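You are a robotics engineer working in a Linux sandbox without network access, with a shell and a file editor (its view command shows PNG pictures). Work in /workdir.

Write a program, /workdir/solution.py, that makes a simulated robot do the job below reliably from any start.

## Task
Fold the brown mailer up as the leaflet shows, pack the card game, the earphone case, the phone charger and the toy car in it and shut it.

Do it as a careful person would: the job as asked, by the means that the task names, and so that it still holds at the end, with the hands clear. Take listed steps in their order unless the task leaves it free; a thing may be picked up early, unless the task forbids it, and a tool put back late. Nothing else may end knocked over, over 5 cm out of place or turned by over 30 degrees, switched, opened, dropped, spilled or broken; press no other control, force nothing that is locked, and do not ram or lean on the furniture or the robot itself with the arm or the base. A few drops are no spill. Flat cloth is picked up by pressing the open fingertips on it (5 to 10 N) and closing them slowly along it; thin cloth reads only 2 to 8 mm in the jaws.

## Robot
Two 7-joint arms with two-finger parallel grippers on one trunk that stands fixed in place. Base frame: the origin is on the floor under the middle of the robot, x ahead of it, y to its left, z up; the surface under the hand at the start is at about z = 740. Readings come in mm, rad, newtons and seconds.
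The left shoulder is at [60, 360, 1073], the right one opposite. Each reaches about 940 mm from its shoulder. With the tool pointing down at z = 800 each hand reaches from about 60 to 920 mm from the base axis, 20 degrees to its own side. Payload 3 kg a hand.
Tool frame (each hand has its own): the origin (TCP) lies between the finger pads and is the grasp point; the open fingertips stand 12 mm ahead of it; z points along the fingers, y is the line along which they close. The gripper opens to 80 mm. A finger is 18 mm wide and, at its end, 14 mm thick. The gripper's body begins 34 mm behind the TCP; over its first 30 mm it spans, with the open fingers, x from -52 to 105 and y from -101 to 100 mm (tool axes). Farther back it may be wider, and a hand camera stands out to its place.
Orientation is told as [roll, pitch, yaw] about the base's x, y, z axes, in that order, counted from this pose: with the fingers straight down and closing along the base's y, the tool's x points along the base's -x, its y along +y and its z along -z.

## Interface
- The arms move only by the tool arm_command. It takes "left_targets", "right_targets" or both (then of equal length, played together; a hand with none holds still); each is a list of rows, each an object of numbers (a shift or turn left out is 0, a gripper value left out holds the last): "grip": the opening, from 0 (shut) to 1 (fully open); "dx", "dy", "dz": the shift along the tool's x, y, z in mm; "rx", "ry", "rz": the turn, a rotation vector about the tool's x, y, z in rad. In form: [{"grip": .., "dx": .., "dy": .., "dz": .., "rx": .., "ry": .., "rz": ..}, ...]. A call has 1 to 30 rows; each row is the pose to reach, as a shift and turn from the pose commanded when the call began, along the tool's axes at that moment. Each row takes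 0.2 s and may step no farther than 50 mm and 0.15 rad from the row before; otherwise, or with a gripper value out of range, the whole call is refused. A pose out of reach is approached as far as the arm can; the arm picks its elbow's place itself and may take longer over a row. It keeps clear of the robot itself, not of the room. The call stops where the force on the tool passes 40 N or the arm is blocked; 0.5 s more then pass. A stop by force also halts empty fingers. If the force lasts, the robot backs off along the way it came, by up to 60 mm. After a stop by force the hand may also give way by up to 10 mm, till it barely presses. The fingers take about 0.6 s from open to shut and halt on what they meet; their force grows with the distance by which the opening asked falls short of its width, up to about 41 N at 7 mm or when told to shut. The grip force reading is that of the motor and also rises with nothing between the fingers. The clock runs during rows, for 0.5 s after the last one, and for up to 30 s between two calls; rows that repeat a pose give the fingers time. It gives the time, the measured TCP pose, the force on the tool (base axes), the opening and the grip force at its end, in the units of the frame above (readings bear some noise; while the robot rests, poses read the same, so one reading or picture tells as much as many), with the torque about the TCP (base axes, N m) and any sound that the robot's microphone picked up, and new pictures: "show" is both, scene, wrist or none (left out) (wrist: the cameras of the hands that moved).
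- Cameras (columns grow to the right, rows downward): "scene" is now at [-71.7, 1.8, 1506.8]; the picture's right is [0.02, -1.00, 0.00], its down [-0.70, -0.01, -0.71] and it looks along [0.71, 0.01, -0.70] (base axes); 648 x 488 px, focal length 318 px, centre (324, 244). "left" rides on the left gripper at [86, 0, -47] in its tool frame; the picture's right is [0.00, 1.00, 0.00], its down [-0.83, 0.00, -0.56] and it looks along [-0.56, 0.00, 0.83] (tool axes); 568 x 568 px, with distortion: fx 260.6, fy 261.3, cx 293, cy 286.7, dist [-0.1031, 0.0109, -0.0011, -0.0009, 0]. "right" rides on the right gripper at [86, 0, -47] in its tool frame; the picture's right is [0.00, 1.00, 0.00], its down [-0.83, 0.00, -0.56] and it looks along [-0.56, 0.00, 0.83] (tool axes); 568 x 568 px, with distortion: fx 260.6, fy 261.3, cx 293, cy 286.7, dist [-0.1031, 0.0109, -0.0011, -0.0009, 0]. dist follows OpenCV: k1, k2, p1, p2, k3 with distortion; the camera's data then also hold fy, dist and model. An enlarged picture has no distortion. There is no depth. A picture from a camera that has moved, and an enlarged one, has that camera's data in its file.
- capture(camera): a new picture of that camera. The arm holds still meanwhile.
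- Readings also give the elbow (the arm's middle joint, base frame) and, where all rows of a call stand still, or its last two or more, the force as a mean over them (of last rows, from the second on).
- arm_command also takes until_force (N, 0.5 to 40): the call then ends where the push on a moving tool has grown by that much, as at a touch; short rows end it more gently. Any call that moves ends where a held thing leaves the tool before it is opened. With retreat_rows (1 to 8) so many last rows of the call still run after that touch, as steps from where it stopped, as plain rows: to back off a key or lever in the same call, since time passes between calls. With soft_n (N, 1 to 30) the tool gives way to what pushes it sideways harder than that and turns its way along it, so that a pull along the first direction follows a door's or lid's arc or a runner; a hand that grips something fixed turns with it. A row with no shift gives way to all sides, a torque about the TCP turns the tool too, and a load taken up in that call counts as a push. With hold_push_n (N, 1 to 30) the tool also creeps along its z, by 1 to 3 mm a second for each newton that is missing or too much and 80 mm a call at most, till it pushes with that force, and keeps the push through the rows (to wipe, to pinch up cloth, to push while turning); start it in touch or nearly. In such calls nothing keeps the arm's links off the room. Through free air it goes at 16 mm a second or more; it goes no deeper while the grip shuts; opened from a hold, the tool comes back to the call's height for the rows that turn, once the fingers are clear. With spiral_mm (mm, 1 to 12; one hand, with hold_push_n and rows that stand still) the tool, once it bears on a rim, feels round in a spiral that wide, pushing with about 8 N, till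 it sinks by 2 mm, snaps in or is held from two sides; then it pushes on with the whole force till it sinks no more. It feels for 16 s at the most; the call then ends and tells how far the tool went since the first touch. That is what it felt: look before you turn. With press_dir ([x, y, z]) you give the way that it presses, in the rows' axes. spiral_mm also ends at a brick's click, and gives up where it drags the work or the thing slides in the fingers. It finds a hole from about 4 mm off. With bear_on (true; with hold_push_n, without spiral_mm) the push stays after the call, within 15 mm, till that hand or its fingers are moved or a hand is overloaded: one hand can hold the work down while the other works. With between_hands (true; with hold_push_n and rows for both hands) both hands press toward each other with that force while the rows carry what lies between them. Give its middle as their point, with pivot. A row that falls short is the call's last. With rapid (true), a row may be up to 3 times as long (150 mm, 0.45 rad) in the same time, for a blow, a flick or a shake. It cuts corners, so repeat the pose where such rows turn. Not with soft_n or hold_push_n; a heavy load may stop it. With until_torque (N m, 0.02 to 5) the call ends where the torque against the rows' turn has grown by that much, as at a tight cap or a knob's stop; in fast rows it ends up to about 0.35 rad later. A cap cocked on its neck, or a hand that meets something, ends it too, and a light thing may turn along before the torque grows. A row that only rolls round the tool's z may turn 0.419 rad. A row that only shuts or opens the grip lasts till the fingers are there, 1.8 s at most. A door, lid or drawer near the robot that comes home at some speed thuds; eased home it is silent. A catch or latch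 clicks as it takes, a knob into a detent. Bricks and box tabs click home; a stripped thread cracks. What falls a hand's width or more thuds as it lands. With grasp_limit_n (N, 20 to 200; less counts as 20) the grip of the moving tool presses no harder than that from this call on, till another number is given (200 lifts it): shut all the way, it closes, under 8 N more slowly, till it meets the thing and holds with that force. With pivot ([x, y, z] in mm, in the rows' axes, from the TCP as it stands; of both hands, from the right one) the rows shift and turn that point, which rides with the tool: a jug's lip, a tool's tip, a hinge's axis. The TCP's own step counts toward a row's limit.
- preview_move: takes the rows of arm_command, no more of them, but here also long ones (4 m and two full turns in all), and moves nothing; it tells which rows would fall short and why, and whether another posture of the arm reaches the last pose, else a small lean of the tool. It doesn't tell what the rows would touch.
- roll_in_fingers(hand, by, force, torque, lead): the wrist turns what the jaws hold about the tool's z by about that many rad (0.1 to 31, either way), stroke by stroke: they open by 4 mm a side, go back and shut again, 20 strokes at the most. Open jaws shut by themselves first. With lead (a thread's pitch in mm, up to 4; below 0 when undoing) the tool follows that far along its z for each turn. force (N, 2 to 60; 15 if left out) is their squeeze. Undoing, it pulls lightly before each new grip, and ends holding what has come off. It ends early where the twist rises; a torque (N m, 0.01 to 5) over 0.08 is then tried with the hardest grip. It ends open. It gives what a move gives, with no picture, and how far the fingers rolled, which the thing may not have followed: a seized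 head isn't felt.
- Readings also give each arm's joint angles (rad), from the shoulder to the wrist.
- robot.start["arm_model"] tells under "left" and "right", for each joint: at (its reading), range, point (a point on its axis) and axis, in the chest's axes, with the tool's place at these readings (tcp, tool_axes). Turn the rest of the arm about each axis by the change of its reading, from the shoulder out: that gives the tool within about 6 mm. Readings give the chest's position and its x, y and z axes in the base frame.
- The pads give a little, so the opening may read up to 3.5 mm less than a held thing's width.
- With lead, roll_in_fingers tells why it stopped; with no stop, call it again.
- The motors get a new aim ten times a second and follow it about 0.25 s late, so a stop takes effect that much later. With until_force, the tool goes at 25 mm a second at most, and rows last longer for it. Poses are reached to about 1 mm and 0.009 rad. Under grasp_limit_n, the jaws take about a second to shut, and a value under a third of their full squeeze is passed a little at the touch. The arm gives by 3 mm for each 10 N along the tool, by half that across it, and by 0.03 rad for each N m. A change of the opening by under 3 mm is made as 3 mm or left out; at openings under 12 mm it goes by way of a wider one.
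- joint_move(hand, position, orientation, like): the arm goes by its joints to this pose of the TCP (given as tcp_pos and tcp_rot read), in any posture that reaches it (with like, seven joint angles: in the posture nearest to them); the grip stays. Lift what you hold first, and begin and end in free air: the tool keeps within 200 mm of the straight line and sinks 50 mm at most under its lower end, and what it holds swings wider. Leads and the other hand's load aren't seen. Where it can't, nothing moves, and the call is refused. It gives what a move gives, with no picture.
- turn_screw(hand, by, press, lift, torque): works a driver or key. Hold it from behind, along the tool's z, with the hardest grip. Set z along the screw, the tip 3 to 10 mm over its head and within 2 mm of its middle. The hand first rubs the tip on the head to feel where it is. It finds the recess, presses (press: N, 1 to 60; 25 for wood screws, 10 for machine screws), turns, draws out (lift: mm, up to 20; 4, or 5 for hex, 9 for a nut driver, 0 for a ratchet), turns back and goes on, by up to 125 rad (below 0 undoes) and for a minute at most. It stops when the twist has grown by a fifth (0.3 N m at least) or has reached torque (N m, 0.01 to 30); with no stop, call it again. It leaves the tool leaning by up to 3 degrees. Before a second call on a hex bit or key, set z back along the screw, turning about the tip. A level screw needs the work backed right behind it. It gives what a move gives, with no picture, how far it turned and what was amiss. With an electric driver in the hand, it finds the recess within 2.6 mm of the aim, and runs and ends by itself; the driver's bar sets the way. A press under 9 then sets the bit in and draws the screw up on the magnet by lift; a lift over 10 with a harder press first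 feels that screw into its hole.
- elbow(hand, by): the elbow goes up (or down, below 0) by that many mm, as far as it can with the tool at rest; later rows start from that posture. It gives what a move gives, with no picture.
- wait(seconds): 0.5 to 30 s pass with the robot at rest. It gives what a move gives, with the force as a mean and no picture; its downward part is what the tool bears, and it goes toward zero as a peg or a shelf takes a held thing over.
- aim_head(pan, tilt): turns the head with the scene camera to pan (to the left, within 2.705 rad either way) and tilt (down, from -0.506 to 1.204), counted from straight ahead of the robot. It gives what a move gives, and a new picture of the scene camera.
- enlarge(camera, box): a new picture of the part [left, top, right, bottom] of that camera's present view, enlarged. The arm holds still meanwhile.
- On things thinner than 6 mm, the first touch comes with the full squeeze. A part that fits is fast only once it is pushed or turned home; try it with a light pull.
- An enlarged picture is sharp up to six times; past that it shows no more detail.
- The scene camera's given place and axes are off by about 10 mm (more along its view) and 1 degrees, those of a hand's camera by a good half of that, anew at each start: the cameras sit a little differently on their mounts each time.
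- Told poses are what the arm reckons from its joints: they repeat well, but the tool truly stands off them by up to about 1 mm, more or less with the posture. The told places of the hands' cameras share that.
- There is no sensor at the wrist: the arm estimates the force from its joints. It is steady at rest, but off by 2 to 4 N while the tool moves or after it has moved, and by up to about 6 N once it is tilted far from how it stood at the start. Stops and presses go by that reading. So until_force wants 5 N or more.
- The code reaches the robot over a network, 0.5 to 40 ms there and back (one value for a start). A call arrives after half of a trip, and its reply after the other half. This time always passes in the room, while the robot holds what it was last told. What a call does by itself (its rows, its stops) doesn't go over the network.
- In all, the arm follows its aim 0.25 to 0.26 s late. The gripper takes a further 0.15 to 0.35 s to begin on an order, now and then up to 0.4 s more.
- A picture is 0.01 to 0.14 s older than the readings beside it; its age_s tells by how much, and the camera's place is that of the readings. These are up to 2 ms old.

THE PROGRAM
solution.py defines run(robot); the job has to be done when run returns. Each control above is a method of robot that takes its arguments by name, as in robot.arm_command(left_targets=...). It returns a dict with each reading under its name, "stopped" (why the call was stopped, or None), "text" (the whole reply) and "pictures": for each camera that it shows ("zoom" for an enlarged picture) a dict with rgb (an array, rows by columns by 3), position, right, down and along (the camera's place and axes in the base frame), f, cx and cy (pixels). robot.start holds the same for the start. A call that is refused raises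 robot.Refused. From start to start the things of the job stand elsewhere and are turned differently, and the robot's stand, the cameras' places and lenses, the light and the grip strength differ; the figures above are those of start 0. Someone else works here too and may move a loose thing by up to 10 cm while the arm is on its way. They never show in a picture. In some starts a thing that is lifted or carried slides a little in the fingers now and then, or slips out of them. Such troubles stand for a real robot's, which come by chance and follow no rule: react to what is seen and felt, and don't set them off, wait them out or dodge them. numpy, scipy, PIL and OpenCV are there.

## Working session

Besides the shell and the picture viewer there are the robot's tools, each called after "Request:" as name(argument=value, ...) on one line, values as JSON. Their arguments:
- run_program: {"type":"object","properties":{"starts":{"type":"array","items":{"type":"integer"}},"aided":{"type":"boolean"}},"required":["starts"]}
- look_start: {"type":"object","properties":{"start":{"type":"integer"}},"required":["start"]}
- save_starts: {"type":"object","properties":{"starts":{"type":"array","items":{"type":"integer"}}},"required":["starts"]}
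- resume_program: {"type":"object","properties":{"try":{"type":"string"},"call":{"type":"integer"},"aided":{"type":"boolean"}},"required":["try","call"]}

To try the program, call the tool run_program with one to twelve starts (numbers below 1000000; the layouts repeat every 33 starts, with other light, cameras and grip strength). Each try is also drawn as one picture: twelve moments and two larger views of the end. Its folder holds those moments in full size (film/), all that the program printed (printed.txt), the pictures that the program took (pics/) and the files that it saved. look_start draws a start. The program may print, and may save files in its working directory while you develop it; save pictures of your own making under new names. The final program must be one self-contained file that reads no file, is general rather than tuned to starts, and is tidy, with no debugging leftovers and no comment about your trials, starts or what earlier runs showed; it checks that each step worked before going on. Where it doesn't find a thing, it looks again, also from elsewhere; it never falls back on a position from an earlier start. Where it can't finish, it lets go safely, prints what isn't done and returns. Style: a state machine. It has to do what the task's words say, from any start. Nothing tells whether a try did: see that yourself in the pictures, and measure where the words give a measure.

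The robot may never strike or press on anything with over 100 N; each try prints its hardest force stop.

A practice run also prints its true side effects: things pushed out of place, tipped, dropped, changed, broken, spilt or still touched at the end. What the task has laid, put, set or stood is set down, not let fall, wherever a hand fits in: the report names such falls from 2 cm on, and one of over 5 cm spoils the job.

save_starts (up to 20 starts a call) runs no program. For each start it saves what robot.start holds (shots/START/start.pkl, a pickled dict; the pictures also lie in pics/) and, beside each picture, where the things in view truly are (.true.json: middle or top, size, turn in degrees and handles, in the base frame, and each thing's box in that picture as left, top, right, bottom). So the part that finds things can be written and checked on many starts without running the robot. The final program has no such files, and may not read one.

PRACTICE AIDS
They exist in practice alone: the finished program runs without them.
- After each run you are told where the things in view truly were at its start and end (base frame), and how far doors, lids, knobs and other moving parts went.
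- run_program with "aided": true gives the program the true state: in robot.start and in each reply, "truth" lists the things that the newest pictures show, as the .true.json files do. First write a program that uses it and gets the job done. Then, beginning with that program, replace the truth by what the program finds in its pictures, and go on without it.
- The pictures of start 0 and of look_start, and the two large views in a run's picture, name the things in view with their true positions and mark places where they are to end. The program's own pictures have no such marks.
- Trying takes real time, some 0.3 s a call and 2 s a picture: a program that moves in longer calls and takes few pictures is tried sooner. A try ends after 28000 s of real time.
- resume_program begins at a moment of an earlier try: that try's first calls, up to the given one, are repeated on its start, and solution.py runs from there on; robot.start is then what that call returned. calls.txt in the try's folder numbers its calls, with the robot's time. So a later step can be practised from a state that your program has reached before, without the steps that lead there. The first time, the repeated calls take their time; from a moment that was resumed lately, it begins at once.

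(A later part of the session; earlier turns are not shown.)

```bash
cd /workdir; cat src/f_job.py
```

```text
# ---------------------------------------------------------------- the job

LOOK_HEIGHT, HOVER = 250.0, 100.0
TABLE_AREA = (400, 900, -200, 600)
OVERHANG = 33.0


def both_sides(part, value):
    return {f"{name} {part}": value for name in HAND.values()}


def side_up(side):
    angles = {"front ear": 90, "back ear": 90, "wall": 90, "top": 82, "inner wall": 98}
    return {f"{HAND[side]} {part}": angle for part, angle in angles.items()}


class Job:
    """The state machine. Each state does one step, checks it and names the state that follows."""

    TO_DO = {"survey": "finding the mailer", "align": "laying the blank at the table's edge",
             "front": "folding the front wall", "back": "folding the back wall",
             "left_side": "folding the left side", "right_side": "folding the right side",
             "pack": "packing the four things", "wings": "folding the lid's wings",
             "shut": "shutting the lid", "press": "pressing the lid home"}
    AGAIN_FROM = {"shut": "wings", "press": "wings"}
    TRIES = 5

    def __init__(self, robot):
        self.robot, self.arms = robot, Arms(robot)
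        self.cameras = {name: Camera(name) for name in ("left", "right", "scene")}
        self.mailer = self.tray = self.edge = None
        self.loose, self.other_shapes = {}, []
        self.seen, self.packed, self.packer, self.disturbed = {}, [], None, False

    def run(self):
        state, failures, failed = "survey", Counter(), False
        while state != "done":
            try:
                if failed and state != "survey":
                    self.look()
                state, failed = getattr(self, state)(), False
            except (StepFailed, self.robot.Refused) as error:
                print(f"Trouble with {self.TO_DO[state]}: {error}")
                self.let_go()
                failures[state, len(self.packed)] += 1
                if failures[state, len(self.packed)] == self.TRIES:
                    names = list(self.TO_DO)
                    print("Not done:", ", ".join(self.TO_DO[name] for name in names[names.index(state):]))
                    return
                state, failed = self.AGAIN_FROM.get(state, state), True
        print("The mailer is folded, packed and shut.")

    # ------------------------------------------------------------ getting about

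    def go(self, targets, over=0.0):
        """Takes hands to poses in the base frame, by way of a height where one is given."""
        arms, ways = self.arms, {}
        for side, target in targets.items():
            begin, end = arms.here(side), to_frame(target, arms.place)
            ways[side] = [shifted(p, z=max(over - p.position[2], 0)) for p in (begin, end) if over] + [end, end]
        arms.move(ways, step=48)

    def lookout(self, side, middle, out=150.0, height=LOOK_HEIGHT):
        """A pose beside a point from which the hand's camera looks across it."""
        place = vec(np.clip(middle[0] - 20, 520, 680), middle[1], -90)
        return from_frame(within_reach(side, sided(side, (out, 0, height), 180, 12, 0, 80), place), place)

    def clear_height(self):
        return LOOK_HEIGHT - 15 if "back" in self.mailer else 0.0

    def go_to_lookouts(self, out, height):
        """An arm that has got twisted on its way there is set right, higher up."""
        targets = {side: self.lookout(side, self.middle(), out, height) for side in HAND}
        with suppress(FellShort):
            self.go(targets, self.clear_height())
        for side in filter(self.arms.is_twisted, HAND):
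            self.arms.move({side: [shifted(self.arms.here(side), z=80)]}, may_stop=True)
            with suppress(self.robot.Refused):
                self.arms.untwist(side, self.lookout(side, self.middle(), out + 40, 330))
        self.go(targets)

    def let_go(self):
        """Sets down an item that is still held, opens the jaws a little and draws both hands back."""
        arms = self.arms
        for side in HAND:
            try:
                if side == self.packer and arms.holds(side) and arms.gap(side) > 12:
                    arms.move({side: [shifted(arms.here(side), z=12 - arms.here(side).position[2])]}, step=5, until_force=7)
                wide = arms.here(side, min(arms.gap(side) + 12, 80))
                arms.move({side: [wide] * 3 + [drawn_back(wide, 60)] * bool(wide.position[2] < LOOK_HEIGHT - 30)}, step=15)
            except (StepFailed, self.robot.Refused) as error:
                print(f"The {HAND[side]} hand could not draw back: {error}")

    # ------------------------------------------------------------ looking

    def view(self, name):
        return View(self.cameras[name], self.robot.capture(camera=name)["pictures"][name])

    def head_view(self, pan):
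        return View(self.cameras["scene"], self.robot.aim_head(pan=pan, tilt=0.8)["pictures"]["scene"])

    def middle(self):
        return onto_table([(0, 20 if "back" in self.mailer else 55)], place_of(self.mailer))[0]

    def expect(self, shape, *other_shapes):
        """Notes how the mailer should be folded when it is next seen, and how else it may be."""
        self.mailer.update(shape)
        self.other_shapes = other_shapes

    def look(self):
        """Measures the mailer with both hands' cameras."""
        for out, height in ((150, LOOK_HEIGHT), (210, 330), (150, LOOK_HEIGHT)):
            self.go_to_lookouts(out, height)
            if self.measure([self.view(name) for name in HAND.values()]):
                return
            left_of_tray = (*TABLE_AREA[:2], self.tray[1] + 160, TABLE_AREA[3])
            place, score = search(MAILER, self.mailer, self.view("scene"), is_brown, left_of_tray, range(0, 360, 6), 5)
            if score > 0.4:
                self.mailer = put_at(self.mailer, place)
        raise StepFailed("the mailer is not to be seen")

    def measure(self, views):
        """Fits the mailer to the views. Another shape or place than the expected one has to fit clearly better."""
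        def best_of(guesses):
            first, *others = [fit(MAILER, guess, views, dict(self.loose, x=15, y=15, yaw=6)) for guess in guesses]
            return max([first] + [other for other in others if other.share > first.share + 0.04], key=lambda result: result.share)

        guesses = [dict(self.mailer, **shape) for shape in ({}, *self.other_shapes)]
        best = best_of(guesses)
        enough = 0.6 if "left wall" in self.mailer else 0.42
        if best.share < enough + 0.15:
            area, yaws = around(place_of(self.mailer), 130), self.mailer["yaw"] + np.arange(-40, 41, 4)
            best = best_of([best.state] + [put_at(guess, search(MAILER, guess, view, is_brown, area, yaws, 4)[0])
                                           for guess in guesses for view in views])
        if best.share < enough or max(best.spread["x"], best.spread["y"]) > 3:
            return False
        self.mailer, self.other_shapes = best.state, ()
        self.arms.place = place_of(best.state)
        return True

    def view_over(self, side, point):
        frame = vec(*point[:2], 0)
        self.go({side: from_frame(within_reach(side, pose((-30, 0, 235), tool(), 80), frame), frame)}, LOOK_HEIGHT)
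        return self.view(HAND[side])

    def find_tray(self, view):
        """Finds the tray with the head's camera, which looks about if need be, and makes sure of it with the right hand's."""
        area = (self.edge[0] + 90, 950, -520, self.middle()[1] - 200)
        for out, next_pan in ((380, -0.2), (450, 0.1), (450, -0.5)):
            place, score = search(TRAY, {}, view, is_brown, area, range(0, 180, 4), 4, 12)
            if score > 0.4:
                view = self.view_over(RIGHT, place)
                place, _ = search(TRAY, {}, view, is_brown, around(place, 100), range(0, 180, 4), 3, 12)
                result = fit(TRAY, put_at({}, place), [view], dict(x=15, y=15, yaw=6))
                if result.share > 0.6 and any(spot(item, view, around(place, 90)) for item in ITEMS):
                    return place_of(result.state)
            self.go({RIGHT: self.lookout(RIGHT, (540, -150), out)})
            view = self.head_view(next_pan)
        raise StepFailed("the tray is not to be seen")

    def find_blank(self):
        """Finds the blank roughly with the head's camera, which looks about if need be."""
        view = self.view("scene")
        for enough, next_pan in ((0.62, 0.3), (0.5, -0.2), (0.5, 0.7), (0.45, 0.1), (0.4, 0.3)):
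            view.balance((560, 900, -250, 600))
            place, score = search(MAILER, {}, view, is_brown, TABLE_AREA, range(0, 360, 6), 5)
            if score > enough:
                return place
            self.go({side: self.lookout(side, (540, 0), 450) for side in HAND})
            view = self.head_view(next_pan)
        raise StepFailed("the blank is not to be seen")

    def survey(self):
        """Sees the blank from four sides. Its known outline then tells how the cameras sit on their mounts."""
        place = self.find_blank()
        self.mailer = put_at({}, place)
        frame = vec(np.clip(self.middle()[0], 600, 720), min(self.middle()[1], 270), -90)
        self.go({side: from_frame(sided(side, (135, -130, 240), 90, 0, 0, 80), frame) for side in HAND})
        views = [self.view(name) for name in HAND.values()]
        for view in views:
            view.balance((place[0] - 100, place[0] + 220, place[1] - 450, place[1] + 450))
        self.go({side: self.lookout(side, self.middle(), 170, 200) for side in HAND})
        views += [self.view(name) for name in HAND.values()]
        places = np.array([search(MAILER, {}, view, is_brown, around(place, 150), place[2] + np.arange(-30, 31, 3), 4)[0]
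                           for view in views])
        places[:, 2] = place[2] + wrap(places[:, 2] - place[2])
        if (np.abs(places - np.median(places, 0)) < (25, 25, 10)).all(1).sum() < 3:
            raise StepFailed("the pictures do not agree on where the blank is")
        hands = [self.cameras[name] for name in HAND.values()]
        result = fit(MAILER, put_at({}, np.median(places, 0)), views, dict(x=20, y=20, yaw=5), (16, 10, 6, 4, 3, 3), hands)
        edges = [edge for view in views[:2] if (edge := find_table_edge(view, result.state["x"] + 20))]
        if result.share < 0.55 or len(edges) < 2 or abs(np.subtract(*edges) @ (1, 200)) > 10:
            raise StepFailed("the blank's outline or the table's edge is unclear")
        self.mailer, self.edge = result.state, np.mean(edges, 0)
        self.arms.place = place_of(self.mailer)
        view = self.view("scene")
        self.calibrate_head(view)
        self.tray = self.find_tray(view)
        self.look()
        return "align"

    def calibrate_head(self, view):
        yaws = self.mailer["yaw"] + np.arange(-6, 7, 3)
        place, _ = search(MAILER, {}, view, is_brown, around(place_of(self.mailer), 90), yaws, 4)
        view.camera.mount[:3] += view.axes @ vec(*(place_of(self.mailer) - place)[:2], 0)
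        fit(MAILER, self.mailer, [view], dict(x=0.1), (6, 4, 3, 3), [view.camera])

    # ------------------------------------------------------------ moving the mailer

    def edge_at(self, y):
        return self.edge[0] + self.edge[1] * y

    def lies_at(self, station):
        x, y, yaw = place_of(self.mailer) - station
        return abs(x) < 7 and abs(y) < 16 and abs(wrap(yaw)) < 3

    def edge_station(self):
        """Where the blank's left part hangs over the table's edge, and whether it lies there."""
        yaw = 2 - np.degrees(self.edge[1])
        places = np.array([(self.edge_at(y) + OVERHANG, y, yaw) for y in range(0, 400, 10)])
        poses = Rehearsal((fold_front,), (fold_back,)).poses
        station = choose_station(put_at({}, (0, 0, 0)), poses, self.tray, places, (places[0, 0], 150, yaw))
        return station, self.lies_at(station)

    def bring(self, poses, ideal_yaw, keep_free=np.zeros((0, 2)), yaws=range(-135, -55, 5)):
        """Carries the box to a place on the table where these poses can be taken."""
        edge = self.edge_at(200)
        places = np.vstack([combinations(edge + np.arange(62, 160, 10), range(0, 400, 10), yaws), place_of(self.mailer)])
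        places = places[onto_table(MAILER["base"].outline, places)[..., 0].min(1) > edge]
        self.carry(choose_station(self.mailer, poses, self.tray, places, (570, 100, ideal_yaw), keep_free))

    def carry(self, station):
        arms = self.arms
        for _ in range(3):
            if self.lies_at(station):
                return
            grips = [Grip(side, 0, 4, 16) if self.packed else Grip(side, 30, 4, 36) for side in (RIGHT, LEFT)]
            routes = [choose_route(self.mailer, {grip.side: [on_front_wall(grip)]}, self.tray, station, self.edge_at(200))
                      for grip in grips]
            costs = [cost + overreach(grip.side, [on_front_wall(grip)], place_of(self.mailer))[0].clip(0) ** 2
                     for grip, (_, cost) in zip(grips, routes)]
            choice = int(costs[1] + 5 < costs[0])
            grip, route = grips[choice], routes[choice][0]
            farthest = grip.side * np.max(grip.side * np.r_[route[:, 1], self.mailer["y"]])
            self.go({-grip.side: self.lookout(-grip.side, (560, farthest), 310)})
            self.go({grip.side: from_frame(on_front_wall(grip, 90, 180, grip.opening), arms.place)})
            self.hold(grip)
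            carry_box(arms, grip, route)
            self.mailer = put_at(self.mailer, arms.place)
            leave_box(arms, grip)
            self.look()

    def hold(self, grip):
        take_box(self.arms, grip, self.mailer["front"])
        if not 1.5 < self.arms.gap(grip.side) < 8:
            raise StepFailed("the jaws did not close on the front wall")

    def drag_toward(self, station):
        """Slides the blank with the fingertips of both hands, which can turn it too, or else of the left one."""
        place = place_of(self.mailer)
        change = np.clip(wrap(station[2] - place[2]), -60, 60)
        goal = vec(station[0] + 0.7 * max(abs(wrap(station[2] - place[2])) - 25, 0), station[1], place[2] + change)
        for lean in (18, -18):
            tips = {LEFT: drag_tip(LEFT, place[2] + change / 2, 18), RIGHT: drag_tip(RIGHT, place[2] + change / 2, lean)}
            if overreach(RIGHT, [tips[RIGHT]], place)[0] <= 0:
                break
        else:
            tips, goal = {LEFT: drag_tip(LEFT, place[2], 18, 0)}, vec(station[0] + 30, station[1] + 30, place[2])
            self.go({RIGHT: self.lookout(RIGHT, goal, 310)})
        poses = {side: [tip] for side, tip in tips.items()}
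        if (goal[:2] != station[:2]).any():
            goal = choose_station(self.mailer, poses, self.tray, goal + combinations((-20, 0), range(0, 200, 10), [0]), goal)
        drag_blank(self.arms, tips, choose_route(self.mailer, poses, self.tray, goal, self.edge_at(200))[0])
        self.mailer = put_at(self.mailer, self.arms.place)
        self.look()

    def align(self):
        """Brings the blank to the table's edge, in as many goes as it takes."""
        for _ in range(7):
            station, there = self.edge_station()
            if there:
                return "front"
            if self.mailer.get("front", 0) > 40:
                self.carry(station)
            else:
                self.drag_toward(station)
        raise StepFailed("the blank does not follow the fingers")

    # ------------------------------------------------------------ folding

    def front(self):
        if self.mailer.get("front", 0) < 72:
            self.align()
            self.loose.update(both_sides("front ear", 15), front=12)
            self.expect(dict(both_sides("front ear", -14), front=84),
                        *(dict(both_sides("front ear", 0), front=angle) for angle in (82, 55, 28, 0)))
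            fold_front(self.arms)
            self.look()
        if self.mailer["front"] < 68:
            raise StepFailed("the front wall does not stay up")
        return "back"

    def back(self):
        if self.mailer.get("back", 0) < 82:
            self.align()
            self.loose.update(both_sides("back ear", 15), **both_sides("wing", 5), back=10, lid=12, tuck=8)
            self.expect(dict(both_sides("back ear", -24), back=90, lid=-12),
                        *(dict(both_sides("back ear", -angle / 8), back=angle, lid=-angle / 6) for angle in (72, 50, 25, 0)))
            fold_back(self.arms)
            self.look()
        if self.mailer["back"] < 72:
            raise StepFailed("the back wall does not stay up")
        return "left_side"

    def left_side(self):
        self.fold_side(LEFT, Grip(RIGHT, 69, 31, 36))
        return "right_side"

    def right_side(self):
        self.fold_side(RIGHT, Grip(LEFT, 57, 31, 36))
        return "pack"

    def fold_ears(self, side):
        arms = self.arms
        fold_front_ear(arms, side)
        for farther_back in (0, 15, 30):
            fold_back_ear(arms, side, self.mailer[f"{HAND[side]} back ear"] - farther_back)
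            pinched = arms.gap(side) > 1.5
            if pinched:
                draw_back_wall_in(arms, side)
            leave_ear(arms, side)
            if pinched:
                return
        raise StepFailed("the back ear does not stand along the side")

    def fold_side(self, side, grip):
        arms = self.arms
        steps = (take_box, grip), (fold_front_ear, side), (fold_back_ear, side, -30), (roll_side, side), (latch_side, side)
        self.bring(Rehearsal(*steps).poses, -90 + 6 * side)
        self.hold(grip)
        self.fold_ears(side)
        arms.clicks = 0
        roll_side(arms, side)
        for reach in (115, 119, 123):
            if arms.clicks < 2:
                latch_side(arms, side, reach)
        leave_side(arms, side)
        leave_box(arms, grip)
        if not arms.clicks:
            raise StepFailed("the tabs did not click into their slots")
        self.mailer.update(side_up(side), front=90, back=90)
        self.loose.update(front=4, back=4)
        for part in side_up(side):
            self.loose.pop(part, None)
        self.look()

    # ------------------------------------------------------------ packing and shutting

    def look_over(self, middle, reach):
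        """Notes where the tray and the items that are still to be packed lie round a point, unless seen better before."""
        view, (near, *others) = self.view_over(self.packer, middle), around(middle, reach)
        tray = fit(TRAY, put_at({}, self.tray), [view], dict(x=15, y=15, yaw=6))
        if tray.share > 0.7 and not self.seen:
            self.tray = place_of(tray.state)
        for item in ITEMS[len(self.packed):]:
            found = spot(item, view, (max(near, self.edge_at(middle[1]) + 15), *others))
            if found and found.score > self.seen.get(item.name, item).score and not is_in_box(found, place_of(self.mailer)):
                self.seen[item.name] = found

    def look_for(self, item):
        """Looks over the tray, and unless the item is surely there, beside the box and over the table round the tray."""
        box, self.seen = place_of(self.mailer), {}
        beside = onto_table([(170 * np.sign(into_frame(self.tray, box)[0]), -10)], box)[0]
        for middle, reach in ((self.tray, 140), (beside, 150), (self.tray, 240)):
            self.look_over(middle, reach)
            if self.seen.get(item.name, item).score > SURE:
                return
        if item.name not in self.seen:
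            raise StepFailed(f"the {item.name} is not to be seen")

    def make_room(self, item):
        """Slides the item or a neighbour if the fingers have no room beside it, and tells whether it did."""
        side, box = self.packer, place_of(self.mailer)
        thing, shift = slide_for_room(item, [other for other in self.seen.values() if other.score > SURE], self.tray, box)
        if shift.any():
            thing, out = reached_for(side, thing, self.tray, box), beside_box(thing, box)
            axes = turn(z=box[2] - thing.place[2]) @ tool(90 + 90 * out, 25 * out) if out else tool(0, *thing.lean)
            self.arms.place, self.seen = thing.place, {}
            slide_item(self.arms, side, thing, axes, into_frame(shift, vec(0, 0, thing.place[2])))
        return shift.any()

    def take(self, item):
        """Hovers over the item until a picture shows it right under the fingers, picks it up and returns it as held."""
        arms, side = self.arms, self.packer
        for attempt in range(8):
            if item.name not in self.seen:
                self.look_for(item)
            below = reached_for(side, self.seen.pop(item.name), self.tray, place_of(self.mailer))
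            self.go({side: from_frame(on_item(below, HOVER), below.place)})
            found = spot(below, self.view(HAND[side]), around(below.place, 70))
            if not found:
                continue
            twist = wrap(2 * (found.place[2] - below.place[2])) / 2
            if np.linalg.norm(found.place[:2] - below.place[:2]) > 15 or abs(twist) > 20:
                self.seen[item.name] = found
            elif attempt > 4 or not self.make_room(found):
                arms.place, self.disturbed = vec(*found.place[:2], below.place[2] + twist), True
                pick_item(arms, side, found)
                return found
        raise StepFailed(f"the {item.name} does not stay in sight")

    def look_into_box(self, item):
        """With the hand above the box: the item as it lies in the box's frame, or None."""
        views = [self.view(HAND[self.packer]), self.view(HAND[-self.packer])]
        self.measure(views)
        return spot(item, views[0].in_frame(place_of(self.mailer)), (-74, 74, -30, 30), light=0.6)

    def fallen_in(self, item):
        """After a mishap: the item as it lies in the box, if it is there and no longer in the tray."""
        self.seen = {}
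        self.look_over(self.tray, 140)
        if self.seen.get(item.name, item).score > SURE:
            return None
        self.seen = {}
        self.go({self.packer: from_frame(opened(in_box(item, 110 - item.floor), 60), place_of(self.mailer))}, LOOK_HEIGHT)
        return self.look_into_box(item)

    def put_in(self, item):
        """Takes the item to the box and returns it as it is seen to lie there, or else as it was felt to be set down."""
        item = with_free_place(self.take(item), self.packed)
        box = self.arms.place = place_of(self.mailer)
        set_down = put_item(self.arms, self.packer, item)
        found = self.look_into_box(item)
        if not found and not (set_down and self.lies_at(box)):
            raise StepFailed(f"the {item.name} is not to be seen in the box")
        return found or item._replace(place=vec(item.x, 0, 90))

    def pack(self):
        """Puts the next item in the box, unless it has already fallen in."""
        arms, item = self.arms, with_free_place(ITEMS[len(self.packed)], self.packed)
        if not self.packed and not self.disturbed:
            self.packer = LEFT if self.tray[1] > -45 else RIGHT
            behind_lid = combinations(np.linspace(-170, 170, 7), np.linspace(-100, 400, 9))
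            self.bring({self.packer: [in_box(with_free_place(each, []), 20) for each in ITEMS]}, -92, behind_lid, range(-115, -30, 5))
        side = self.packer
        self.go({-side: self.lookout(LEFT, self.middle(), 240) if side == RIGHT else self.lookout(RIGHT, self.tray, 380)},
                self.clear_height())
        item = (self.disturbed and self.fallen_in(item)) or self.put_in(item)
        x, half = item.place[0], np.abs(cos_sin(item.place[2])) @ (item.length, item.width) / 2
        self.packed.append((x - half, x + half, resting_height(self.packed, x, half - 3) + item.height))
        self.disturbed = False
        if len(self.packed) == len(ITEMS):
            arms.move({side: [arms.here(side)]}, grasp_limit_n=200)
            self.look()
            return "wings"
        following = self.seen.get(ITEMS[len(self.packed)].name)
        way = round_the_lid(into_frame(following.place if following else self.tray, arms.place), 125, 125)
        arms.move({side: way[:0:-1]}, step=48)
        return "pack"

    def slope(self):
        return 180 - self.mailer["back"] - self.mailer["lid"]

    def wing_angles(self, sides):
        return {side: self.mailer[f"{HAND[side]} wing"] for side in sides}

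    def wings(self):
        """Bends both wings until they stand half way in."""
        if self.slope() < 60:
            return "press"
        steps = (fork_wings, 105), (push_wings, dict.fromkeys(HAND, 22), 105), (clamp_wings, dict.fromkeys(HAND, 55), 105)
        self.bring(Rehearsal(*steps, (fold_tuck, 105), (lower_lid,)).poses, -92)
        if max(self.wing_angles(HAND).values()) < 12:
            fork_wings(self.arms, self.slope())
            self.expect(both_sides("wing", 22))
            self.look()
        if max(self.wing_angles(HAND).values()) < 50:
            push_wings(self.arms, self.wing_angles(HAND), self.slope())
            self.expect(both_sides("wing", 57))
            self.look()
        return "shut"

    def take_lid(self):
        """Clamps both wings on the lid. If the jaws' gap tells that one is not flat, it is bent again while the other is held."""
        arms, sides = self.arms, list(HAND)
        for tries_left in (2, 1, 0):
            clamp_wings(arms, self.wing_angles(sides), self.slope())
            sides = [side for side in sides if not 1.5 < arms.gap(side) < 14]
            self.expect({f"{name} wing": 42 if side in sides else 102 for side, name in HAND.items()})
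            if not sides:
                return
            if len(sides) == 2 or not tries_left:
                leave_wings(arms, HAND, self.slope())
                raise StepFailed("a wing does not fold flat")
            leave_wings(arms, sides, self.slope())
            push_wings(arms, self.wing_angles(sides), self.slope())
            self.expect({f"{HAND[sides[0]]} wing": 57})

    def shut(self):
        self.take_lid()
        fold_tuck(self.arms, self.slope())
        self.expect(dict(lid=90, tuck=90), *(dict(lid=angle, tuck=55) for angle in (70, 45, 20, 0)))
        lower_lid(self.arms)
        self.look()
        return "press"

    def press(self):
        """Sees to it that the lid is home."""
        if 60 < self.mailer["lid"] < 84:
            press_lid(self.arms)
            self.look()
        if self.mailer["lid"] < 84:
            raise StepFailed("the lid does not stay shut")
        return "done"


def run(robot):
    Job(robot).run()
```

```bash
cd /workdir; cat src/z_dev.py; cat mv.py; cat lg.sh; ls runs/045_start7 runs/045_start7/film
```

```text
# ================================================================ development only
import time as _time, pickle as _pickle, base64 as _b64, traceback as _tb
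np.set_printoptions(precision=1, suppress=True, linewidth=250)
DEV = dict(stop=None, override=False, resume=None, zoom=True)
_NAMES = {"front wall": "front", "back wall": "back", "lid": "lid", "tuck flap": "tuck"}
for _n in HAND.values():
    _NAMES.update({f"{_n} outer wall": f"{_n} wall", f"{_n} wall top": f"{_n} top", f"{_n} inner wall": f"{_n} inner wall",
                   f"{_n} front ear": f"{_n} front ear", f"{_n} back ear": f"{_n} back ear", f"{_n} lid wing": f"{_n} wing"})
def _short(n): return n if " " not in n else n[0].upper() + "".join(w[:2] for w in n.split()[1:])
def log(*a, f="log.txt"):
    with open(f, "a") as o: print(*a, file=o)
class _Halt(BaseException): pass
class Spy:
    def __init__(s, robot):
        s.r, s.start, s.Refused, s.n, s.things, s.t, s.aided = robot, robot.start, robot.Refused, 0, {}, robot.start["time"], "truth" in robot.start
    def __getattr__(s, name):
        def call(**k):
            r = getattr(s.r, name)(**k); s.n += 1; s.t = r.get("time", s.t)
            if name in ("capture", "enlarge", "aim_head"):
                for t in r.get("truth", []): s.things[t["name"]] = t
            else:
                extra = [l[:230].split(" (the readings")[0] for l in r["text"].split("\n") if l and "by as much as was asked" not in l and not l.startswith(("left_", "right_", "time:", "chest ", "head ", "stops so far", "left joints allow", "right joints allow"))]
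                if extra: log("      TXT", s.n, extra)
                log(s.n, "%.1f" % s.t, *[f"{h[0]} {np.array(r[h+'_tcp_pos'])} F{np.array(r[h+'_wrist_force']).round()} g{r[h+'_finger_gap']:.0f} q{np.array(r.get(h+'_joint angles', []))}" for h in HAND.values()], f="moves.txt")
            return r
        return call
    def mailer(s):
        st = {_NAMES[n[13:]]: t["now"] for n, t in s.things.items() if n[13:] in _NAMES}
        m = s.things.get("brown mailer")
        if m: st.update(x=m["centre"][0], y=m["centre"][1], yaw=m["yaw"], tilt=m.get("tilt", 0))
        return st
def _show(st):
    done = lambda k, v: ("ear" in k or "wall" in k or "top" in k) and 79 < v < 100 or k in ("front", "back") and 88.5 < v < 91.5
    return " ".join("%s=%.0f" % (_short(k), v) for k, v in sorted(st.items()) if abs(v) > 2.5 and not done(k, v))
def _zoom(job, tag):
    spy = job.robot
    if not DEV["zoom"] or job.mailer is None: return
    if not hasattr(job, "scene"): job.scene = View(job.cameras["scene"], spy.capture(camera="scene")["pictures"]["scene"])
    u, v = job.scene.project(vec(*job.middle(), 800)) + job.scene.centre
    spy.enlarge(camera="scene", box=[int(u - 100), int(v - 75), int(u + 100), int(v + 75)])
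    if tag: log("   ", tag, "#%d t%.0f" % (spy.n, spy.t), "g%.0f/%.0f" % (job.arms.gap(LEFT), job.arms.gap(RIGHT)), _show(spy.mailer()))
class DevJob(Job):
    def measure(s, views):
        before, other_shapes, t = dict(s.mailer), s.other_shapes, _time.process_time(); ok = Job.measure(s, views); t = _time.process_time() - t
        _zoom(s, ""); tr = s.robot.mailer(); F = fit(MAILER, s.mailer, views, dict(x=1), (3,))
        err = {k: wrap(s.mailer.get(k, 0) - v) for k, v in tr.items() if k != "tilt"}
        log("    look #%d t%.0f" % (s.robot.n, s.robot.t), "ok" if ok else "LOST", "%.2f" % F.share, "cpu%.1f" % t, _show(tr or s.mailer), "| ERR", *["%.1f" % err.get(k, 0) for k in ("x", "y", "yaw")], _show({k: v for k, v in err.items() if abs(v) > 4}))
        log(_b64.b64encode(_pickle.dumps((s.robot.n, before, s.loose, other_shapes, tr, {k: vars(c) for k, c in s.cameras.items()}))).decode(), f="looks.txt")
        if tr.get("tilt", 0) > 25: raise _Halt()
        if DEV["override"] and tr and (not ok or max(abs(err.get(k, 0)) for k in ("x", "y", "yaw")) > 3.5 or max(abs(err.get(k, 0)) for k in ("front", "back", "lid")) > 7):
            log("    OVERRIDE"); tr.pop("tilt", 0); s.mailer.update({k: v for k, v in tr.items() if k in s.mailer or abs(v) > 3}); s.arms.place = place_of(s.mailer); return True
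        return ok
    def carry(s, station): log("    station", station, "tray", s.tray); Job.carry(s, station)
    def let_go(s): log("    FAILED", _tb.format_exc().splitlines()[-1][:300]); _zoom(s, "failed"); Job.let_go(s)
def _state(name):
    def state(s):
        keep = {k: v for k, v in vars(s).items() if k not in ("robot", "arms", "cameras", "scene", "survey", "seen")}
        log(s.robot.n, name, _b64.b64encode(_pickle.dumps((name, keep, {k: vars(c) for k, c in s.cameras.items()}, s.arms.place))).decode(), f="states.txt")
        log(name.upper(), len(s.packed) or "", "#%d t%.0f" % (s.robot.n, s.robot.t), *(["edge", s.edge * (1, 57), "tray", s.tray] if name == "align" else []))
        if name == DEV["stop"]: raise _Halt()
        return getattr(Job, name)(s)
    return state
for _n in Job.TO_DO: setattr(DevJob, _n, _state(_n))
def _watched(f):
    def g(arms, *a, **k):
        r = f(arms, *a, **k)
        if isinstance(arms, Arms): _zoom(_JOB[0], f.__name__)
        return r
    return g
for _n in ("leave_ear", "latch_side", "fork_wings", "push_wings", "clamp_wings", "fold_tuck", "lower_lid"): globals()[_n] = _watched(globals()[_n])
_JOB = [None]; _spot = spot
def spot(item, view, area, light=1.0):
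    s = _JOB[0]; f = _spot(item, view, area, light); p = f and f.place; t = s.robot.things.get(item.name)
    if t and light < 1: t = dict(t, centre=into_frame(vec(*t["centre"]), place_of(s.mailer)).round().tolist() + t["centre"][2:], yaw=round(t["yaw"] - s.mailer["yaw"]))
    tp = t and vec(*t["centre"][:2], t["yaw"] + 90 * (item.name == "card game"))
    log("    spot #%d" % s.robot.n, item.name, p, *["SIDE"] * bool(f and f.height > f.width), t and (t["centre"], t["yaw"], t.get("tilt")), f and "s%.2f" % f.score or "", *(["ERR", into_frame(p, tp), "%.0f" % (wrap(2 * (p[2] - tp[2])) / 2)] if t and f else []))
    return f
_slide = slide_item
def slide_item(arms, side, item, axes, shift):
    log("    slide #%d" % _JOB[0].robot.n, item.name, item.place, shift); _slide(arms, side, item, axes, shift)
_put, _pick, _drilled = put_item, pick_item, set()
def _down(job, item, place, shift, lean=(0, 0)):
    arms, side = job.arms, job.packer
    item = reached_for(side, item._replace(place=place), job.tray, place_of(job.mailer))._replace(floor=0)
    flip = 1 if item.place[2] == place[2] else -1; arms.place = item.place
    arms.move({side: [shifted(arms.here(side), z=30), opened(on_item(item, 60), None)]}, step=30); arms.move({side: [opened(on_item(item, -2), None)]}, step=5, until_force=7)
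    wide = arms.here(side, arms.gap(side) + 9); arms.move({side: [wide, wide, wide, drawn_back(wide, 25), drawn_back(wide, 80)]}, step=(10, 10, 10, 12, 30))
    if shift:
        out, box = beside_box(item, place_of(job.mailer)), place_of(job.mailer)
        _slide(arms, side, item, turn(z=box[2] - item.place[2]) @ tool(90 + 90 * out, 25 * out) if out else tool(0, *item.lean), vec(0, flip * shift))
    raise StepFailed("drill")
def put_item(arms, side, item):
    job = _JOB[0]
    if DEV.get("drill") and item.name not in _drilled and item.name != "card game":
        _drilled.add(item.name); box = place_of(job.mailer); kind = (len(job.packed) + int(job.robot.start["left_tcp_pos"][0])) % 3
        log("    DRILL", item.name, ("box", "wall", "rim")[kind])
        if kind == 0:
            out = np.sign(into_frame(job.tray, box)[0])
            _down(job, item, vec(*onto_table([(out * (93 + 35 + item.width / 2), -12)], box)[0], box[2] - 90 * out), -32)
        k = max(range(4), key=lambda k: cos_sin(job.tray[2] + 90 * k) @ (onto_table([(240, -10)], box)[0] - job.tray[:2])); a = job.tray[2] + 90 * k
        _down(job, item, vec(*job.tray[:2] + cos_sin(a) * (TRAY_SIZE[k % 2] / 2 + (item.width / 2 + 26 if kind == 1 else 5)), a - 90), -21 * (kind == 1))
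    return _put(arms, side, item)
def pick_item(arms, side, item):
    job = _JOB[0]
    if DEV.get("drill") and item.name == "card game" and item.name not in _drilled and "earphone case" in job.seen:
        _drilled.add(item.name); keep = arms.place; case = reached_for(side, job.seen["earphone case"], job.tray, place_of(job.mailer))
        d = into_frame(keep, case.place)[1]; log("    DRILL crowd", d); arms.place = case.place
        _slide(arms, side, case, tool(0, *case.lean), vec(0, np.sign(d) * max(abs(d) - 44.5 - 8, 1))); arms.place = keep
        arms.move({side: [on_item(item, HOVER)]})
    return _pick(arms, side, item)
def run(robot):
    job = _JOB[0] = DevJob(Spy(robot))
    if DEV["resume"]:
        job.robot.n, blob = min(DEV["resume"].items(), key=lambda kv: np.abs(np.subtract(kv[0], np.r_[robot.start["left_tcp_pos"], robot.start["right_tcp_pos"]])).sum())[1]; name, keep, cams, job.arms.place = _pickle.loads(_b64.b64decode(blob)); vars(job).update(keep)
        for k, c in cams.items(): vars(job.cameras[k]).update(c)
        job.survey = lambda: DEV.get("as", name)
    try: job.run()
    except _Halt: print("halted")
    except Exception: log(_tb.format_exc()); print(_tb.format_exc()[-600:])
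import re,numpy as np
def moves(d):
    out=[]
    for l in open(f'/workdir/runs/{d}/moves.txt'):
        n=[float(x) for x in re.findall(r'-?\d+\.?\d*',l)]
        if len(n)==30: out.append(dict(n=int(n[0]),t=n[1],left=dict(p=np.array(n[2:5]),F=np.array(n[5:8]),g=n[8],q=np.array(n[9:16])),right=dict(p=np.array(n[16:19]),F=np.array(n[19:22]),g=n[22],q=np.array(n[23:30]))))
    return out
#!/bin/bash
# lg.sh RUN START [width]
grep -v "TXT [0-9]* \['stops so far[^']*'\]$" /workdir/runs/$1_start$2/log.txt | sed 's/(the readings are from.*//; s/<run_path>.StepFailed: //; s/stops so far[^,]*, the hardest at//; s/the force on the tool passed its limit//; s/approached as far as the arm can//; s/(1 is at the shoulder)//' | cut -c1-${3:-200}
runs/045_start7:
calls.txt
film
film.png
log.txt
looks.txt
moves.txt
pics
printed.txt
solution.py
states.txt

runs/045_start7/film:
00_0s.png
01_5s.png
02_13s.png
03_21s.png
04_36s.png
05_49s.png
06_70s.png
07_82s.png
08_96s.png
09_111s.png
10_132s.png
11_143s.png
```

```bash
cd /workdir; for s in 7 39 37; do echo == $s; ./lg.sh 045 $s 220 | head -40; done
```

```text
== 7
SURVEY  #0 t0
    spot #12 card game [755.2  79.  160. ] ([753.0, 79.0, 753.0], 71.0, 0) s0.72 ERR [-2.1 -0.7] -1
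    look #18 t21 ok 0.89 cpu0.1 x=697 y=344 yaw=-26 | ERR 0.4 -0.0 0.0 
ALIGN  #18 t21 edge [530.   -0.2] tray [793.9  25.8  75.7]
    look #27 t33 ok 0.72 cpu0.1 x=605 y=298 yaw=-30 | ERR 1.2 0.5 -0.2 
    look #35 t43 ok 0.60 cpu0.1 x=570 y=275 yaw=-4 | ERR 0.4 -0.3 0.3 
    look #43 t53 ok 0.58 cpu0.1 x=562 y=262 | ERR 1.0 0.4 0.3 
FRONT  #43 t53
ALIGN  #43 t53 edge [530.   -0.2] tray [793.9  25.8  75.7]
      TXT 45 ['stopped in row 7 (left hand):  at 40 N']
    look #54 t77 ok 0.62 cpu0.7 front=80 x=563 y=265 | ERR 0.7 -0.0 0.1 Lfrea=-6
BACK  #54 t77
ALIGN  #54 t77 edge [530.   -0.2] tray [793.9  25.8  75.7]
    station [562.2 260.    2.2] tray [793.9  25.8  75.7]
    look #65 t96 ok 0.61 cpu0.1 front=80 x=561 y=258 | ERR 0.8 0.5 0.4 
      TXT 67 ['stopped in row 17 (left hand):  at 46 N']
      TXT 70 ['stopped in row 5 (right hand):  at 40 N']
    look #80 t139 LOST 0.00 cpu4.0 back=10 front=80 lid=24 tilt=48 tuck=12 x=606 y=337 | ERR -44.2 -78.5 3.4 back=80 Lbaea=-24 lid=-36 Rbaea=-24 tuck=-12 x=-44 y=-78
== 39
SURVEY  #0 t0
    spot #10 card game [ 778.  -242.8   44. ] ([776.0, -242.0, 753.0], -46.0, 0) s0.60 ERR [ 0.9 -2. ] 0
    look #16 t16 ok 0.91 cpu0.1 x=687 y=45 yaw=35 | ERR -0.3 -0.5 -0.3 
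ALIGN  #16 t16 edge [478.   0.] tray [ 710.2 -254.6  138.6]
    look #24 t29 ok 0.58 cpu0.1 x=534 y=142 yaw=9 | ERR -1.1 -0.9 -0.2 
    look #32 t40 ok 0.62 cpu0.1 x=516 y=149 yaw=4 | ERR -0.9 -0.2 -0.7 
FRONT  #32 t40
ALIGN  #32 t40 edge [478.   0.] tray [ 710.2 -254.6  138.6]
      TXT 34 ['stopped in row 8 (left hand):  at 40 N']
    look #43 t65 ok 0.65 cpu0.6 front=80 x=517 y=153 | ERR -0.1 -0.7 0.2 Lfrea=-6
BACK  #43 t65
ALIGN  #43 t65 edge [478.   0.] tray [ 710.2 -254.6  138.6]
      TXT 45 ['stopped in row 15 (right hand):  at 40 N']
      TXT 46 ['stopped in row 8 (left hand):  at 49 N']
      TXT 49 ['stopped in row 6 (right hand):  at 43 N']
      TXT 50 ['stopped in row 11 (left hand):  at 43 N']
    look #60 t113 LOST 0.01 cpu3.9 back=10 front=80 lid=24 tilt=48 tuck=13 x=592 y=231 | ERR -75.1 -78.7 2.2 back=80 Lbaea=-24 Lfrea=-6 lid=-36 Rbaea=-24 tuck=-13 x=-75 y=-79
== 37
SURVEY  #0 t0
    spot #10 card game [ 642.5 -178.2   40. ] ([642.0, -177.0, 753.0], 131.0, 0) s0.66 ERR [0.4 1.2] -1
    look #16 t15 ok 0.97 cpu0.1 x=656 y=186 yaw=12 | ERR 0.7 -0.6 -0.4 
ALIGN  #16 t15 edge [429.    0.2] tray [ 706.3 -167.9  136.2]
    look #24 t27 ok 0.64 cpu0.1 x=476 y=151 yaw=3 | ERR -0.1 -0.3 -0.4 
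    look #32 t37 ok 0.62 cpu0.2 x=465 y=150 | ERR -0.1 -0.4 -0.0 
FRONT  #32 t37
ALIGN  #32 t37 edge [429.    0.2] tray [ 706.3 -167.9  136.2]
      TXT 34 ['stopped in row 7 (left hand):  at 40 N']
    look #43 t60 ok 0.60 cpu0.6 front=82 x=465 y=152 | ERR 0.2 -0.4 -0.3 Lfrea=-6
BACK  #43 t60
ALIGN  #43 t60 edge [429.    0.2] tray [ 706.3 -167.9  136.2]
      TXT 45 ['stopped in row 15 (right hand):  at 40 N']
      TXT 46 ['stopped in row 9 (left hand):  at 76 N']
      TXT 51 ['the left forearm leant on something, up to 5 N']
      TXT 52 ['the left forearm leant on something, up to 6 N']
    look #58 t106 ok 0.54 cpu3.8 back=50 front=81 lid=20 x=480 y=38 yaw=9 | ERR 1.0 -0.9 -0.0 back=19 Lbaea=-7 Lfrea=-4 lid=-35 Rbaea=-7
    FAILED the back wall does not stay up
    failed #59 t106 g80/80 back=50 front=81 lid=20 x=480 y=38 yaw=9
    look #66 t115 ok 0.52 cpu1.0 back=50 front=81 lid=20 x=480 y=38 yaw=9 | ERR 1.1 -0.1 0.1 back=15 Lbaea=-7 Lfrea=-4 lid=-36 Rbaea=-7
BACK  #66 t115
ALIGN  #66 t115 edge [429.    0.2] tray [ 706.3 -167.9  136.2]
    station [462.5 150.    1.8] tray [ 706.3 -167.9  136.2]
    look #77 t137 ok 0.56 cpu0.9 back=49 front=82 lid=20 x=461 y=150 | ERR 0.9 0.1 -0.1 back=13 Lbaea=-7 Lfrea=-5 lid=-30 Rbaea=-9
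    look #90 t175 ok 0.66 cpu0.7 front=82 lid=-9 Rbaea=-22 x=468 y=141 yaw=4 | ERR 0.4 0.2 0.1 Lbaea=-24
LEFT_SIDE  #90 t175
    station [571.6 100.  -95. ] tray [ 706.3 -167.9  136.2]
    look #101 t196 ok 0.95 cpu0.1 front=82 Lbaea=-22 lid=-9 Rbaea=-22 x=572 y=100 yaw=-95 | ERR 0.6 0.2 0.1 
    leave_ear #111 t224 g30/3 lid=-9 Rbaea=-22 x=573 y=100 yaw=-95
      TXT 115 ['heard: click, click']
    latch_side #116 t243 g30/3 lid=-9 Rbaea=-22 x=573 y=100 yaw=-95
    look #125 t254 ok 0.93 cpu0.1 lid=-9 Rbaea=-19 x=573 y=100 yaw=-95 | ERR 0.7 -0.3 0.1 
RIGHT_SIDE  #125 t254
    station [561.6 260.  -85. ] tray [ 706.3 -167.9  136.2]
    look #136 t271 ok 0.96 cpu0.1 lid=-9 Rbaea=-19 x=561 y=260 yaw=-85 | ERR 1.2 -0.2 0.2 
    leave_ear #146 t298 g3/30 lid=-12 x=559 y=260 yaw=-85
      TXT 150 ['heard: click, click']
    latch_side #151 t316 g3/30 lid=-12 x=560 y=260 yaw=-85
    look #158 t324 ok 0.99 cpu0.2 lid=-12 x=560 y=260 yaw=-85 | ERR 0.4 -0.8 -0.2 
PACK  #158 t324
```

```bash
cd /workdir; for r in 042_start7 043_start7 042_start6 042_start4 043_start40; do echo == $r; ./lg.sh ${r%_*} ${r#*start} 200 | sed -n '/^FRONT/,/^LEFT_SIDE/p'; done
```

```text
== 042_start7
FRONT  #28 t39
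ALIGN  #28 t39 edge [531.   -0.6] tray [ 554. -444.    4.]
      TXT 30 ['stopped in row 7 (left hand):  at 40 N']
    look #39 t63 ok 0.62 cpu0.5 front=81 x=566 y=159 | ERR 0.7 0.2 0.6 
BACK  #39 t63
ALIGN  #39 t63 edge [531.   -0.6] tray [ 554. -444.    4.]
    look #52 t101 ok 0.58 cpu0.7 back=84 front=81 Lbaea=-7 Rbaea=-7 x=573 y=138 yaw=6 | ERR 0.4 0.6 0.4 
LEFT_SIDE  #52 t101
== 043_start7
FRONT  #43 t54
ALIGN  #43 t54 edge [530.   -0.3] tray [793.4  25.6  75.7]
    look #53 t75 ok 0.61 cpu0.5 front=82 x=562 y=263 | ERR 1.1 0.0 0.6 
BACK  #53 t75
ALIGN  #53 t75 edge [530.   -0.3] tray [793.4  25.6  75.7]
    look #66 t113 ok 0.64 cpu0.7 back=86 front=82 Lbaea=-13 lid=-9 Rbaea=-13 x=570 y=246 yaw=4 | ERR 0.8 0.2 -0.0 
LEFT_SIDE  #66 t113
== 042_start6
FRONT  #25 t29
ALIGN  #25 t29 edge [481.   -0.3] tray [ 710. -252.  136.]
    look #35 t52 ok 0.64 cpu0.5 front=83 x=516 y=151 | ERR 1.0 0.3 0.3 Lfrea=-6
BACK  #35 t52
ALIGN  #35 t52 edge [481.   -0.3] tray [ 710. -252.  136.]
    look #48 t90 ok 0.67 cpu0.6 back=88 front=82 Lbaea=-15 lid=-7 Rbaea=-15 x=522 y=138 yaw=5 | ERR 0.9 1.0 0.3 Lbaea=-9
LEFT_SIDE  #48 t90
== 042_start4
FRONT  #25 t31
ALIGN  #25 t31 edge [430.   0.] tray [ 710. -168.  136.]
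      TXT 27 ['stopped in row 6 (left hand):  at 40 N']
    look #36 t55 ok 0.61 cpu0.4 front=82 x=465 y=151 | ERR -0.0 1.1 -0.7 
BACK  #36 t55
ALIGN  #36 t55 edge [430.   0.] tray [ 710. -168.  136.]
    look #49 t93 ok 0.63 cpu0.6 front=82 lid=-15 Rbaea=-27 x=473 y=142 yaw=4 | ERR 0.1 0.1 0.0 Lbaea=-24
LEFT_SIDE  #49 t93
== 043_start40
FRONT  #41 t51
ALIGN  #41 t51 edge [532.   -0.3] tray [793.7  27.6  75.8]
      TXT 43 ['stopped in row 8 (left hand):  at 40 N']
    look #52 t76 ok 0.61 cpu0.6 front=81 x=565 y=264 | ERR -0.5 0.3 0.3 
BACK  #52 t76
ALIGN  #52 t76 edge [532.   -0.3] tray [793.7  27.6  75.8]
    look #65 t114 ok 0.62 cpu0.7 back=87 front=81 Lbaea=-15 lid=-8 Rbaea=-15 x=572 y=251 | ERR -0.8 -0.3 0.5 
LEFT_SIDE  #65 t114
```

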